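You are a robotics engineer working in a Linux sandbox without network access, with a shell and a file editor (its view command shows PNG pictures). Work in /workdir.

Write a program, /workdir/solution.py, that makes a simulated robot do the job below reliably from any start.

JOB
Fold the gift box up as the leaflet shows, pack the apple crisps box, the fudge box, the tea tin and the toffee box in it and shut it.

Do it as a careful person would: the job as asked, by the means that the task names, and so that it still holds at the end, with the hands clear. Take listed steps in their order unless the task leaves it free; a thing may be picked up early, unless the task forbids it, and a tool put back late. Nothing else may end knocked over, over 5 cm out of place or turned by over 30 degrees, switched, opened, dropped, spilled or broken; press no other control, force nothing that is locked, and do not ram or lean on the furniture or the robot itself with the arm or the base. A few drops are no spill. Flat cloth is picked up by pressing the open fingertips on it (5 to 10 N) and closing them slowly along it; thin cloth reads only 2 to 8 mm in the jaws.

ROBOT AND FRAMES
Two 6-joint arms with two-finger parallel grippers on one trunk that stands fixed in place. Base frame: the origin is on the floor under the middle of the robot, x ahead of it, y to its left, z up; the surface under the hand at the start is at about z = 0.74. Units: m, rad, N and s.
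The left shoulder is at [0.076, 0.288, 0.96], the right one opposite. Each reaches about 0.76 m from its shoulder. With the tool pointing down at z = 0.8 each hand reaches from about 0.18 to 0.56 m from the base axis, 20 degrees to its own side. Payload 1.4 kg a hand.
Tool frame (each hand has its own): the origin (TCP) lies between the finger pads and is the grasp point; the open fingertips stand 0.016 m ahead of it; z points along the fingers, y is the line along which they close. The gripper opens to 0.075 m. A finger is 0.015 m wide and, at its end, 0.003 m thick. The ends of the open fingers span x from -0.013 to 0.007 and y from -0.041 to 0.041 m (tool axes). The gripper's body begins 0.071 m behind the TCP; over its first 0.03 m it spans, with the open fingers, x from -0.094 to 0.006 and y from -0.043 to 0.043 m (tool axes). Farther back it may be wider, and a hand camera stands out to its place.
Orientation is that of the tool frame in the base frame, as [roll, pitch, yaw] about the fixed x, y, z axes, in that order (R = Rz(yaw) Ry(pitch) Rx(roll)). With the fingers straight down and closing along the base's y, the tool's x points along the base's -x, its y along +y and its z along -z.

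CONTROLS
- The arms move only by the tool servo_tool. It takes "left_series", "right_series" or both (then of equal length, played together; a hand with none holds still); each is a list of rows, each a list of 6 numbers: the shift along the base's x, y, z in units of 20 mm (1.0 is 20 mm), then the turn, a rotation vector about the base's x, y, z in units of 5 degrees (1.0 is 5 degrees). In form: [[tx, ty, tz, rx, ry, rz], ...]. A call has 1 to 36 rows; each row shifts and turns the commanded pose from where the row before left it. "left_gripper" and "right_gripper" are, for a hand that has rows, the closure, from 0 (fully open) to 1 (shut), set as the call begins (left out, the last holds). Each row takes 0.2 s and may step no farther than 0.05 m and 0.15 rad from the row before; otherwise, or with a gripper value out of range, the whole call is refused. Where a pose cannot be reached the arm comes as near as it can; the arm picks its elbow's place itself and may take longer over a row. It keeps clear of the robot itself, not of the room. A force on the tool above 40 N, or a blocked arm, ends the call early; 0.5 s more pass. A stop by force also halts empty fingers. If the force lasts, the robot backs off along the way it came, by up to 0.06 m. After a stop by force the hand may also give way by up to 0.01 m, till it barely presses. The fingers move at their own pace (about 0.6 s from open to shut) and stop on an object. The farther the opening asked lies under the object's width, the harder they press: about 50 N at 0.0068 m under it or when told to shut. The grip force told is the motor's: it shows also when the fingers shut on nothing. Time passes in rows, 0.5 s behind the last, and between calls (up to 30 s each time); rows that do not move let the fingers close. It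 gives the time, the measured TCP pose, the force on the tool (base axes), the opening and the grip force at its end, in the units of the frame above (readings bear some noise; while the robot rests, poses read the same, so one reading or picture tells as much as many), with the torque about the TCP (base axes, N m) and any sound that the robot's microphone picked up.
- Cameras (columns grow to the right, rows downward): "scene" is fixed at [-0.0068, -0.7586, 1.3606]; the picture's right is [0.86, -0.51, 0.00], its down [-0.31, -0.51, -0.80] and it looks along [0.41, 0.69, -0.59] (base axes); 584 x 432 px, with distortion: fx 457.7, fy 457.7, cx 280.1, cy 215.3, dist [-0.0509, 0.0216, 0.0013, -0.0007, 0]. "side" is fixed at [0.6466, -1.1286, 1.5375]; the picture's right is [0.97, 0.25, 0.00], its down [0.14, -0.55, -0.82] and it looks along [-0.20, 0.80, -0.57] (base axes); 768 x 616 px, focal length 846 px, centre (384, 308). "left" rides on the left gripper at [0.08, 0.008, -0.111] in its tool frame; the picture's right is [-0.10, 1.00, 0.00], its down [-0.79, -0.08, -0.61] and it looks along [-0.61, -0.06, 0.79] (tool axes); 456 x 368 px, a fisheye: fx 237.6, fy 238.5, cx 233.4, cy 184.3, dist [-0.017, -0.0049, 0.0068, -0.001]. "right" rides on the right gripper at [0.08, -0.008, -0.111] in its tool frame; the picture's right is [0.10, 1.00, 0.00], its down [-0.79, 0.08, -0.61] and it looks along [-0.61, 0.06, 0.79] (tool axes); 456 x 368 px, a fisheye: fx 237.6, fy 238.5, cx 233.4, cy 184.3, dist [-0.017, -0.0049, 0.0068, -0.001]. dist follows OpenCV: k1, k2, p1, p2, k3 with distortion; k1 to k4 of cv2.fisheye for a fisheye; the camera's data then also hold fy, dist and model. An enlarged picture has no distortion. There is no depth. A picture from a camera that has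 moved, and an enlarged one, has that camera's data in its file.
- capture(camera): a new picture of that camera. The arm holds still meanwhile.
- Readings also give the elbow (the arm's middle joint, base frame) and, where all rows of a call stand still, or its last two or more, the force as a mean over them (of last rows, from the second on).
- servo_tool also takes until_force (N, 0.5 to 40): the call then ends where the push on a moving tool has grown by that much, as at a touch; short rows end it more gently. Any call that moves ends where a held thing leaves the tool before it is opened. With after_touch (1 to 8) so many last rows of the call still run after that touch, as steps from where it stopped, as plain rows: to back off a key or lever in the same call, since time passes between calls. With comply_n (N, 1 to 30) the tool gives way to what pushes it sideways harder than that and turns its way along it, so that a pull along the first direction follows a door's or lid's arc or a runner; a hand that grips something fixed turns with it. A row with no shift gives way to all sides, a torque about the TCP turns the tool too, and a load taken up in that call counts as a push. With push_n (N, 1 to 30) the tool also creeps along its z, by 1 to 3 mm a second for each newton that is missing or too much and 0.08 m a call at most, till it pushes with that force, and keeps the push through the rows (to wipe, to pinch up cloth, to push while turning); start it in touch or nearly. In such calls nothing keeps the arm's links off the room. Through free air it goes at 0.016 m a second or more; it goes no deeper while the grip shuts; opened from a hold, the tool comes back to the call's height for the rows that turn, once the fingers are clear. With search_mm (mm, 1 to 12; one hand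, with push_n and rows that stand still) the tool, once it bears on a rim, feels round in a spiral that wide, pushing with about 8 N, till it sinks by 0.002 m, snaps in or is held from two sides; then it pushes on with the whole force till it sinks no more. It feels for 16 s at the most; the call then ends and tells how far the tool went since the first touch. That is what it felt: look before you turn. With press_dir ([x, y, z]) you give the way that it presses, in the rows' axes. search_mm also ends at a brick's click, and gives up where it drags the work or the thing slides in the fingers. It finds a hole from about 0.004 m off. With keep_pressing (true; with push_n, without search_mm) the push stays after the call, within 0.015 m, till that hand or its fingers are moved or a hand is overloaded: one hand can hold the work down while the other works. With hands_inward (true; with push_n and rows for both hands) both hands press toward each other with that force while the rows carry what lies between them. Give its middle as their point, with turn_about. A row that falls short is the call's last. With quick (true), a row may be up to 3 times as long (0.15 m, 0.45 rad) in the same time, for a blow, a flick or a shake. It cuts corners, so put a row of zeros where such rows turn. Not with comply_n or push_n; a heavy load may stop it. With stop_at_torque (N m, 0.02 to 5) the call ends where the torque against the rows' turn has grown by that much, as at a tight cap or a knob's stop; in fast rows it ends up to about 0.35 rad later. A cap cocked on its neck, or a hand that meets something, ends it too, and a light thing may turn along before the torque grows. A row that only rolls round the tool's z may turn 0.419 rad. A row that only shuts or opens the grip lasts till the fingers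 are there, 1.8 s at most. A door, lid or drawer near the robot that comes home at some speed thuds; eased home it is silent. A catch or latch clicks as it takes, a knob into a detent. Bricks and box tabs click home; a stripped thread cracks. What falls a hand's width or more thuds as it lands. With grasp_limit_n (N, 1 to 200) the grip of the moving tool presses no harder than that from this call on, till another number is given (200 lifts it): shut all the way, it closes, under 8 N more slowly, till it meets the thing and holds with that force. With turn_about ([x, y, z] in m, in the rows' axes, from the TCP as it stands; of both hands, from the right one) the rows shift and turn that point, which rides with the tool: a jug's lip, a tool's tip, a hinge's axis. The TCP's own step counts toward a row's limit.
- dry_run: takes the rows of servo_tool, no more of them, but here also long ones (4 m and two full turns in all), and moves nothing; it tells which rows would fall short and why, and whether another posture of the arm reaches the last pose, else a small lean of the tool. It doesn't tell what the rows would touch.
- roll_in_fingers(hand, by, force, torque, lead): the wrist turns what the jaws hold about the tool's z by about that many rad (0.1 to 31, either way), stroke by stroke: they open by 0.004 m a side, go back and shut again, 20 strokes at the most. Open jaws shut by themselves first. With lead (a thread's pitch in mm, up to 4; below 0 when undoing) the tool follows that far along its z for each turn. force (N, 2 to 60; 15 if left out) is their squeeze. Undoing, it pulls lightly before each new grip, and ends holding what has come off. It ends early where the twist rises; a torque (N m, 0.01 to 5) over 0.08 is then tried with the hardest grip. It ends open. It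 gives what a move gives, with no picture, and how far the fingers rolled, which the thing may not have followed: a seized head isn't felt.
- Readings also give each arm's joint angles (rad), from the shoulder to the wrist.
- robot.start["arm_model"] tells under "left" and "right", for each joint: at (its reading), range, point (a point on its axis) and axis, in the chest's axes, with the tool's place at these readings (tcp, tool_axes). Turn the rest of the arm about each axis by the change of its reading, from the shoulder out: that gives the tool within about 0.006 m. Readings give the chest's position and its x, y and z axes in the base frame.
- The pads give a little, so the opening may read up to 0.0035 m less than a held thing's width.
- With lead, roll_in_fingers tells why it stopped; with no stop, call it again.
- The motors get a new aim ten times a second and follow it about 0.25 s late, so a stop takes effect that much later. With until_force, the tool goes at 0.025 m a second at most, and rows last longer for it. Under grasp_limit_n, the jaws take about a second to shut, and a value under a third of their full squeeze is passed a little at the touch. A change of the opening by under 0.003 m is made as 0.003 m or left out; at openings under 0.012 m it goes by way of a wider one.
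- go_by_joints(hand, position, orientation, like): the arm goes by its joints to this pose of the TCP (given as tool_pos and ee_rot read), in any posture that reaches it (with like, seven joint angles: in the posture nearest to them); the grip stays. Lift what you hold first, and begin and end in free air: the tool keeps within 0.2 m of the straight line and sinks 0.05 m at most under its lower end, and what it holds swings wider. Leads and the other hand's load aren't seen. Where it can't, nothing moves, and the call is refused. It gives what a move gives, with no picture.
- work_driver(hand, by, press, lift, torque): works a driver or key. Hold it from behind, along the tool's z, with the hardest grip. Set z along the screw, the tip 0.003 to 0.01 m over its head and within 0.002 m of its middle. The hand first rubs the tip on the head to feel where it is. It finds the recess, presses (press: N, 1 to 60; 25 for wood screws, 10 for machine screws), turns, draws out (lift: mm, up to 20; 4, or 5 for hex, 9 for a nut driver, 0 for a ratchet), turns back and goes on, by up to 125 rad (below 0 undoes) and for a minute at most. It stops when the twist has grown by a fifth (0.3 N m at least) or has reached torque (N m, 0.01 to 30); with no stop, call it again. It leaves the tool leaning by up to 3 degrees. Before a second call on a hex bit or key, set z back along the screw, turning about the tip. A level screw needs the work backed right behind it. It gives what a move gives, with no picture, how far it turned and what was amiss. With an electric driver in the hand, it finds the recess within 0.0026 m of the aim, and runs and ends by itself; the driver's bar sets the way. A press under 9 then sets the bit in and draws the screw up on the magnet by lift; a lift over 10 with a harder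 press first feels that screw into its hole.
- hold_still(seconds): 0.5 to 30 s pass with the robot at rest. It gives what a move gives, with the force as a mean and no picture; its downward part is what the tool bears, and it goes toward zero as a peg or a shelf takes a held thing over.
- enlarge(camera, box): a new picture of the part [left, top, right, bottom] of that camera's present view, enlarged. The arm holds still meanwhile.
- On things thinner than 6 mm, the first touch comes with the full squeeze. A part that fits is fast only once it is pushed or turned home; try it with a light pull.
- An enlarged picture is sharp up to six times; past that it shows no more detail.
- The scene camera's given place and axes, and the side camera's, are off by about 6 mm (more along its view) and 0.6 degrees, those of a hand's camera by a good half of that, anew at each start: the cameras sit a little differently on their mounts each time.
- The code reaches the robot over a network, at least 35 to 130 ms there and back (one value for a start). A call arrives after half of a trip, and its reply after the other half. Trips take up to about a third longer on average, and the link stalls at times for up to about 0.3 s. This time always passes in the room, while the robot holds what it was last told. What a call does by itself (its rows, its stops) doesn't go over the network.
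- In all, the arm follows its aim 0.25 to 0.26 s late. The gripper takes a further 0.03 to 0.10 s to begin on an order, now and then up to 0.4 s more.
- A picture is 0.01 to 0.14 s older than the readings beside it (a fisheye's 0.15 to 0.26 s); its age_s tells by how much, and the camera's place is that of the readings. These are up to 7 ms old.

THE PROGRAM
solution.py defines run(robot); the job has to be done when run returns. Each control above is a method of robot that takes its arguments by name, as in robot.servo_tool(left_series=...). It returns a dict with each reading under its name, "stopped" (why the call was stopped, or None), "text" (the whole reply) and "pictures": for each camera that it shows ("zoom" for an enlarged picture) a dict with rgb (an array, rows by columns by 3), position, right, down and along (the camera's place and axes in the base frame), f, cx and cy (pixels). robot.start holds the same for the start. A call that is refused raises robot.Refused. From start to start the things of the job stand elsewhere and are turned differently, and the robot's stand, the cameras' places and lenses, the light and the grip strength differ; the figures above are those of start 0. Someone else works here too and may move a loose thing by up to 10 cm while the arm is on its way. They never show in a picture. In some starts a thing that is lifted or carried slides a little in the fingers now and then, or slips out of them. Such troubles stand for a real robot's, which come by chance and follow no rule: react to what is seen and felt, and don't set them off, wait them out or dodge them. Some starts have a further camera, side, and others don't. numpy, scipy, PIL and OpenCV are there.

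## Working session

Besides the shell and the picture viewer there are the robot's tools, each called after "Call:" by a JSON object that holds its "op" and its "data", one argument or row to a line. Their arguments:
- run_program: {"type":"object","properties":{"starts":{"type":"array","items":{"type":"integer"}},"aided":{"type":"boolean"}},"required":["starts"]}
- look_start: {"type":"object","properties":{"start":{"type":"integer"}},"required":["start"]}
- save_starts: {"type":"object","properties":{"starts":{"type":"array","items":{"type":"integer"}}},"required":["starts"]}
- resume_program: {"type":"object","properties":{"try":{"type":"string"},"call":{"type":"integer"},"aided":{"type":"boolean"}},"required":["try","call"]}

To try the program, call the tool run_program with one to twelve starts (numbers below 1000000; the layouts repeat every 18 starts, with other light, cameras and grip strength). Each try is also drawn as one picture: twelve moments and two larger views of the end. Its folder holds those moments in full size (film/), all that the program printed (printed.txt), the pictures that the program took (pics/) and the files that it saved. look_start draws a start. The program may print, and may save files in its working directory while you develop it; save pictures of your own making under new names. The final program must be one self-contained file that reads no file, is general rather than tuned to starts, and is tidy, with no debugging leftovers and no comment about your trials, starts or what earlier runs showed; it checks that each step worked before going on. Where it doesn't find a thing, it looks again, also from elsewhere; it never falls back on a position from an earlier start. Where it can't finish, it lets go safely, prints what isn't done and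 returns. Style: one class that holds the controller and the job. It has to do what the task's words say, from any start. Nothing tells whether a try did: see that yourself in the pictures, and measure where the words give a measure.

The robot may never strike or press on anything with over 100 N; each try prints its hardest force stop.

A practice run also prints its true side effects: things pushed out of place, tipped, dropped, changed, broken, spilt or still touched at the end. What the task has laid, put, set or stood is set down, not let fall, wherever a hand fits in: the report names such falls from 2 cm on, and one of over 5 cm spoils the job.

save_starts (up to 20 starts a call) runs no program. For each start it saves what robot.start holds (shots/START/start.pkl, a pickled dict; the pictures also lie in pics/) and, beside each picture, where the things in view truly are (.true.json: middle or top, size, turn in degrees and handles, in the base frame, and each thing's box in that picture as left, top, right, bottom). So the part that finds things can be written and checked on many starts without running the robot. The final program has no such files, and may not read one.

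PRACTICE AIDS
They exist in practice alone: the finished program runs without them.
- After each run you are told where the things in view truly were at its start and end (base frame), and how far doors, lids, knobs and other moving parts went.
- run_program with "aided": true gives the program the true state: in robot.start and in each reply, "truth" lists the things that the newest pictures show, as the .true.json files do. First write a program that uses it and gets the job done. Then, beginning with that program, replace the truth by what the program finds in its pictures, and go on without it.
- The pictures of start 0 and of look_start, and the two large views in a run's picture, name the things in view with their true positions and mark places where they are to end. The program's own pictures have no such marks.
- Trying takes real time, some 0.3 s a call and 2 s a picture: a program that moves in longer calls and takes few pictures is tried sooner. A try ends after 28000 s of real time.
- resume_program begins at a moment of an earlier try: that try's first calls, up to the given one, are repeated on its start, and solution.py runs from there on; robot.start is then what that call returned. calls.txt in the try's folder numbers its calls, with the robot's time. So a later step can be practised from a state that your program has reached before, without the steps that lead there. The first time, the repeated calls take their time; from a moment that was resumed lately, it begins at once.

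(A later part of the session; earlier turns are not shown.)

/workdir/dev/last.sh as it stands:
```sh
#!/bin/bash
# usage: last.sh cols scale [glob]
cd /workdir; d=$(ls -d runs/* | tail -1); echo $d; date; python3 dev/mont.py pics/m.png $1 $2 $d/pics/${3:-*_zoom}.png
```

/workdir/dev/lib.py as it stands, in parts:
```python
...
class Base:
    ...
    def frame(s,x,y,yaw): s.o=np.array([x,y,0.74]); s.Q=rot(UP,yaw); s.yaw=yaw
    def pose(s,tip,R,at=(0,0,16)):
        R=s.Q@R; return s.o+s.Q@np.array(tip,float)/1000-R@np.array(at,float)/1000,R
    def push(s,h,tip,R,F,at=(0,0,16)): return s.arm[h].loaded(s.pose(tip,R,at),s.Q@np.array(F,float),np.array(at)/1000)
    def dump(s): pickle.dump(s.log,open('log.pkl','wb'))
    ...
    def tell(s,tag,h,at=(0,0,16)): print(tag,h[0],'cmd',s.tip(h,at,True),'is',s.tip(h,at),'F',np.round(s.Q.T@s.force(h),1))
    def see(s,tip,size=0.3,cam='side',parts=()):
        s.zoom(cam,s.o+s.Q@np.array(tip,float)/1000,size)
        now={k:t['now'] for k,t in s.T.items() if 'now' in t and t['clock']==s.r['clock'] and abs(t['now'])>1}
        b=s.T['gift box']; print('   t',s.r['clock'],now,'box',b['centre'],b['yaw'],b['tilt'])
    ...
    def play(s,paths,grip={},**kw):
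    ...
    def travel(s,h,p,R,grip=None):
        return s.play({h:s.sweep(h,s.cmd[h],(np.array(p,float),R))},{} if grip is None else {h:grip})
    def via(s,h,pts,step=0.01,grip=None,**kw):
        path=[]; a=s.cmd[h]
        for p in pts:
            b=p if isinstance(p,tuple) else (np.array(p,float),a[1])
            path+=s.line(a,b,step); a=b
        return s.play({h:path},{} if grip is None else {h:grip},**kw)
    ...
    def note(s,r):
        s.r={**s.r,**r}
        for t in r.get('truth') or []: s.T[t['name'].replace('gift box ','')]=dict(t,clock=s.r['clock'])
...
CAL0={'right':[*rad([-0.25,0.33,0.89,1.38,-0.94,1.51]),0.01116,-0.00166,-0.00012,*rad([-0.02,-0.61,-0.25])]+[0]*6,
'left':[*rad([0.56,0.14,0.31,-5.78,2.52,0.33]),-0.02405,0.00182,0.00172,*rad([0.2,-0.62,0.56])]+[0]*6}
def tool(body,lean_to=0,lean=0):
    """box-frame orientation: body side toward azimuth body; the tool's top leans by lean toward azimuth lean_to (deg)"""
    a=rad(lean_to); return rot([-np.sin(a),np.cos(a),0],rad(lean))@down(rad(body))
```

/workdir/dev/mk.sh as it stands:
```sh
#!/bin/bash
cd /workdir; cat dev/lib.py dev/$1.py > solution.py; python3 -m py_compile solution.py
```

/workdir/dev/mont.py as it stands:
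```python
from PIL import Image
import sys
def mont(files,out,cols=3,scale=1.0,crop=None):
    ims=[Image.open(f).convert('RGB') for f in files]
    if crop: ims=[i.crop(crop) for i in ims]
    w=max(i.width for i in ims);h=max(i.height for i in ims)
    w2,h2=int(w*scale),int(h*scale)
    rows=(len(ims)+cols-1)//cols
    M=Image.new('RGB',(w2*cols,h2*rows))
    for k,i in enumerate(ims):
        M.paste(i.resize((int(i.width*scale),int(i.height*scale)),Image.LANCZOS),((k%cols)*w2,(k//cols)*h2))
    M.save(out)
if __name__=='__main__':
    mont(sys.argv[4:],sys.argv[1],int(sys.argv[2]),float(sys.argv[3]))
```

View /workdir/pics/m.png

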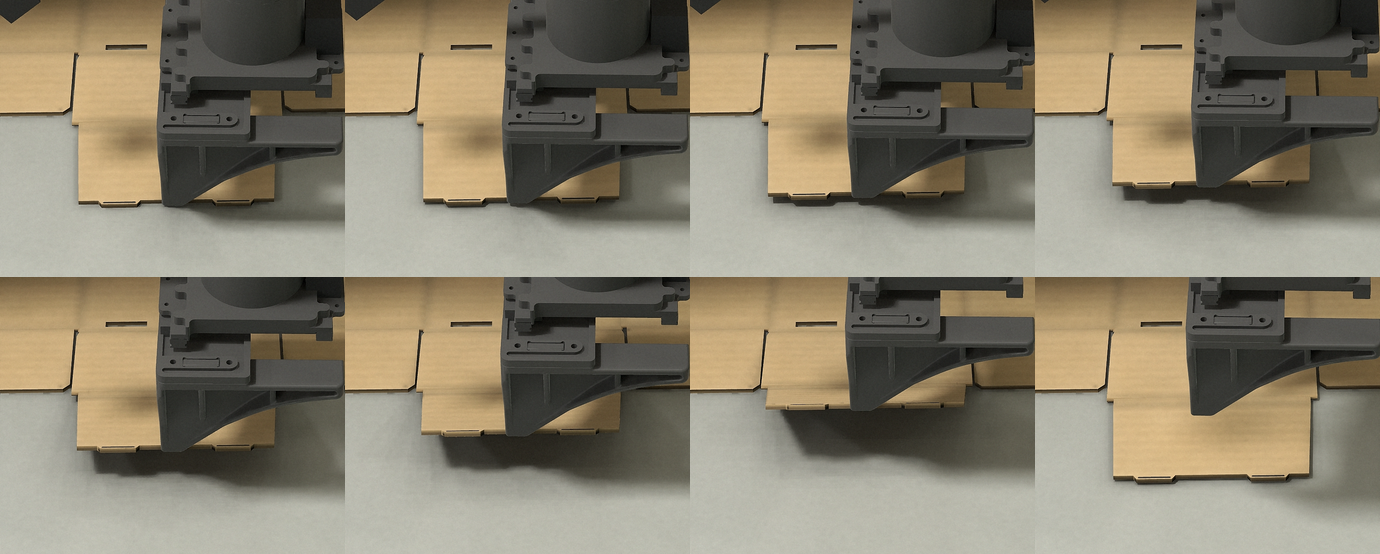

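```bash
cd /workdir
cat > dev/e6.py <<'E'
def run(robot):
    s=Base(robot,CAL0); s.note(robot.start); s.frame(0.342,-0.112,rad(15.6))
    L=tool(20,90,25)
    s.travel('left',*s.pose([0,70,60],L),grip=1)
    s.via('left',[s.pose([0,70,4],L)]*2+[s.push('left',[0,70,4],L,[0,-2,-15])]*3)
    R=tool(0,-90,5); at=np.array([0,39,16.]); at[1]*=-np.sign(R[2,1]); U=87
    look=lambda:s.see([90,-120,20],0.15)
    s.travel('right',*s.pose([U,-168,50],R,at),grip=0)
    s.via('right',[s.pose([U,-168,2],R,at)]*2+[s.push('right',[U,-168,0],R,[0,0,-1],at)]*2)
    s.via('right',[s.push('right',[U,-158,0],R,[0,0,-1],at)]+[s.push('right',[U,-158,0],R,[0,5,-1],at)]*3); s.tell('in','right',at)
    arc=lambda a,r:np.array([U,-100-r*np.cos(rad(a)),r*np.sin(rad(a))])
    s.via('right',[s.push('right',arc(a,57.5),R,[0,4*np.cos(rad(a))+1.5*np.sin(rad(a)),-4*np.sin(rad(a))+1.5*np.cos(rad(a))],at) for a in range(0,61,4)],step=0.006); s.tell('up','right',at); look()
    s.via('right',[s.pose(arc(60,58),R,at),s.pose([U,-175,50],R,at)]); look()
    for top in (90,110,130,150):
        a0=s.T['right back ear']['now']
        s.via('right',[s.pose([U,-175,50],R,at),s.pose([U,-170,4],R,at)]+[s.pose(arc(a,45)+[0,-3,0],R,at) for a in np.arange(max(a0-15,8),min(top,90)+1,5)])
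        if top>90:
            s.via('right',[s.push('right',arc(a,42)+3*np.array([0,-np.sin(rad(a)),-np.cos(rad(a))]),R,[0,np.sin(rad(a)),np.cos(rad(a))],at) for a in np.arange(90,top+1,5)])
        s.play({'right':[s.cmd['right']]*4}); s.tell('top','right',at); look()
        s.via('right',[s.pose(arc(a,48)+[0,-5,0],R,at) for a in np.arange(top,60,-10)]+[s.pose([U,-175,50],R,at)]); look()
    s.r=robot.hold_still(seconds=20); look()
    s.dump()
E
dev/mk.sh e6
```

```text
(no output)
```

Call:
{"op": "run_program", "data": {
  "starts": [0],
  "aided": true
}}

```text
start 0: the program ran to its end; ended at 84 s after 34 calls; force stops 0; side effects: gift box is still touched; picture: runs/011_start0/film.png
truly, at the start (base frame, m): gift box middle [0.342, -0.112, 0.741], turned -74.0 degrees; apple crisps box middle [0.467, 0.264, 0.755], turned 56.0 degrees; gift box inside top [0.346, -0.111, 0.743], turned -74.0 degrees; fudge box middle [0.469, 0.147, 0.753], turned 85.0 degrees; tea tin middle [0.338, -0.477, 0.756], turned -158.0 degrees; toffee box middle [0.572, -0.274, 0.752], turned 176.0 degrees; gift box left wall top middle [0.296, 0.052, 0.741], turned to 0.0 degrees (shut 90.0, open 0.0); gift box left inner wall middle [0.287, 0.085, 0.741], turned to 0.0 degrees (shut 90.0, open 0.0); gift box left outer wall middle [0.306, 0.018, 0.741], turned to 0.0 degrees (shut 90.0, open 0.0); gift box left back ear middle [0.396, 0.036, 0.741], turned to 0.0 degrees (shut 90.0, open 0.0); gift box left front ear middle [0.219, -0.014, 0.741], turned to -0.0 degrees (shut 90.0, open 0.0); gift box right front ear middle [0.287, -0.259, 0.741], turned to -0.0 degrees (shut 90.0, open 0.0); gift box right outer wall middle [0.378, -0.242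, 0.741], turned to 0.0 degrees (shut 90.0, open 0.0); gift box left lid wing middle [0.489, 0.049, 0.741], turned to 0.0 degrees (shut 90.0, open 0.0); gift box right wall top middle [0.387, -0.275, 0.741], turned to 0.0 degrees (shut 90.0, open 0.0); gift box back wall middle [0.431, -0.087, 0.741], turned to -0.0 degrees (shut 90.0, open 0.0)
truly, at the end (base frame, m): gift box middle [0.342, -0.112, 0.741], turned -74.0 degrees; apple crisps box middle [0.467, 0.264, 0.755], turned 56.0 degrees; gift box inside top [0.346, -0.111, 0.743], turned -74.0 degrees; fudge box middle [0.469, 0.147, 0.753], turned 85.0 degrees; tea tin middle [0.338, -0.477, 0.756], turned -158.0 degrees; toffee box middle [0.572, -0.274, 0.752], turned 176.0 degrees; gift box right back ear middle [0.458, -0.188, 0.769], turned to 80.4 degrees (shut 90.0, open 0.0); gift box left outer wall middle [0.306, 0.018, 0.741], turned to 0.0 degrees (shut 90.0, open 0.0); gift box left wall top middle [0.296, 0.052, 0.741], turned to -0.0 degrees (shut 90.0, open 0.0); gift box left front ear middle [0.219, -0.014, 0.741], turned to 0.0 degrees (shut 90.0, open 0.0); gift box left back ear middle [0.396, 0.035, 0.741], turned to 0.0 degrees (shut 90.0, open 0.0); gift box right outer wall middle [0.378, -0.242, 0.741], turned to -0.0 degrees (shut 90.0, open 0.0); gift box right wall top middle [0.387, -0.276, 0.741], turned to -0.0 degrees (shut 90.0, open 0.0); gift box front wall middle [0.252, -0.137, 0.741], turned to 0.0 degrees (shut 90.0, open 0.0); gift box back wall middle [0.432, -0.087, 0.741], turned to 0.0 degrees (shut 90.0, open 0.0); gift box right lid wing middle [0.551, -0.173, 0.742], turned to -0.0 degrees (shut 90.0, open 0.0)
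truly, parts that move: gift box left wall top turns from 90 (shut) to 0 (open) degrees: 0 at the start, 0 to 0 on the way, -0 at the end; gift box left inner wall turns from 90 (shut) to 0 (open) degrees: 0 at the start, 0 to 0 on the way, -0 at the end; gift box left outer wall turns from 90 (shut) to 0 (open) degrees: 0 at the start, 0 to 0 on the way, 0 at the end; gift box left back ear turns from 90 (shut) to 0 (open) degrees: 0 at the start, 0 to 0 on the way, 0 at the end; gift box left front ear turns from 90 (shut) to 0 (open) degrees: -0 at the start, -0 to -0 on the way, 0 at the end; gift box right front ear turns from 90 (shut) to 0 (open) degrees: -0 at the start, -0 to -0 on the way, -0 at the end; gift box right outer wall turns from 90 (shut) to 0 (open) degrees: 0 at the start, 0 to 0 on the way, -0 at the end; gift box left lid wing turns from 90 (shut) to 0 (open) degrees: 0 at the start, 0 to 0 on the way, 0 at the end
in r cmd [  84.2 -128.8   -4.2] is [  86.2 -156.1   -0.5] F [-0.3 -4.9  0.3]
up r cmd [  85.1 -108.8   41.8] is [  87.  -131.2   47.5] F [-0.1 -4.4  3.2]
   t 15.6 {'right back ear': 57.1} box [0.342, -0.112, 0.741] -74.0 0
   t 17.6 {'right back ear': 25.7} box [0.342, -0.112, 0.741] -74.0 0
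top r cmd [  87.  -102.5   45. ] is [  85.6 -106.3   41.9] F [ 1.5 -0.7 -1. ]
   t 24.7 {'right back ear': 84.6} box [0.342, -0.112, 0.741] -74.0 0
   t 27.2 {'right back ear': 44.1} box [0.342, -0.112, 0.741] -74.0 0
top r cmd [ 87.  -83.   39.4] is [ 86.  -88.6  41.4] F [-0.5 -1.1  0. ]
   t 35.2 {'right back ear': 108.6} box [0.342, -0.112, 0.741] -74.0 0
   t 38.4 {'right back ear': 57.6} box [0.342, -0.112, 0.741] -74.0 0
top r cmd [ 86.8 -70.7  32.3] is [ 86.3 -75.3  36.8] F [-1.3 -1.1  0.8]
   t 46.9 {'right back ear': 126.9} box [0.342, -0.112, 0.741] -74.0 0
   t 50.2 {'right back ear': 68.8} box [0.342, -0.112, 0.741] -74.0 0
top r cmd [ 86.6 -62.1  21.3] is [ 87.5 -65.3  26.8] F [-0.2 -0.8  1.1]
   t 59.2 {'right back ear': 145.3} box [0.342, -0.112, 0.741] -74.0 0
   t 62.9 {'right back ear': 80.4} box [0.342, -0.112, 0.741] -74.0 0
   t 83.6 {'right back ear': 80.4} box [0.342, -0.112, 0.741] -74.0 0
```

```bash
cd /workdir; dev/last.sh 4 0.4
```

```text
runs/011_start0
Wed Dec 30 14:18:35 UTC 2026
```

View /workdir/pics/m.png

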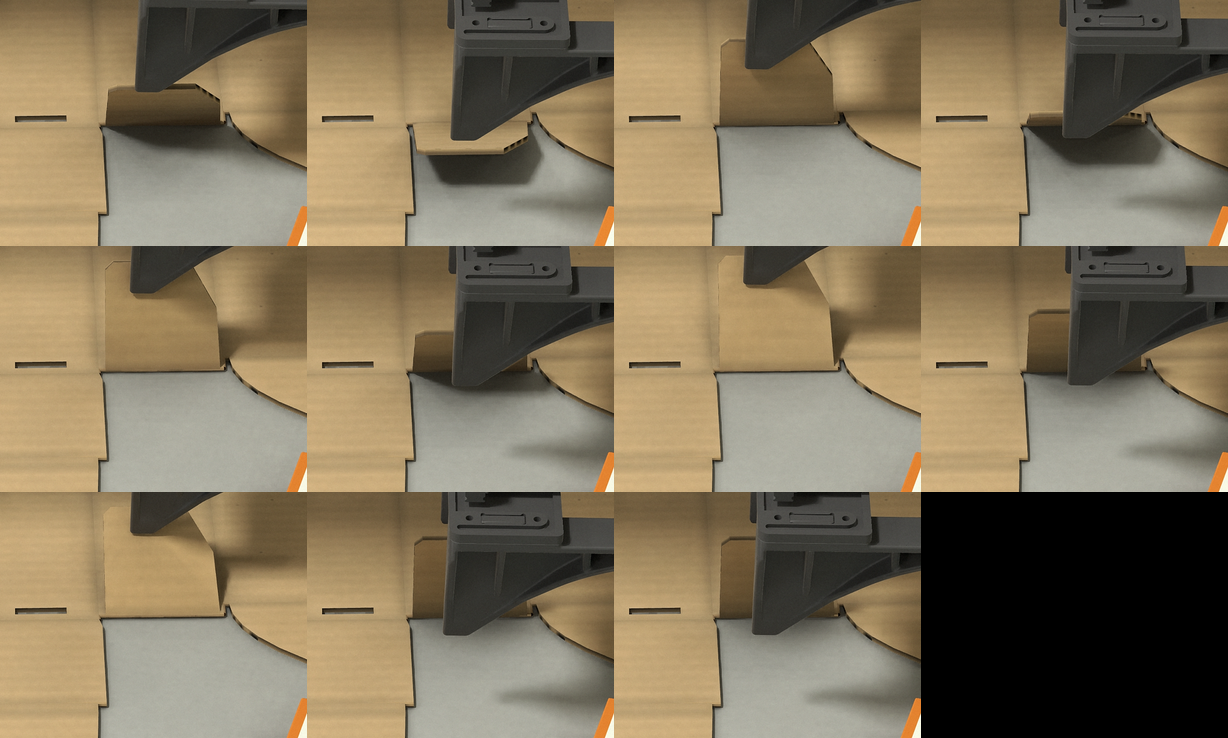

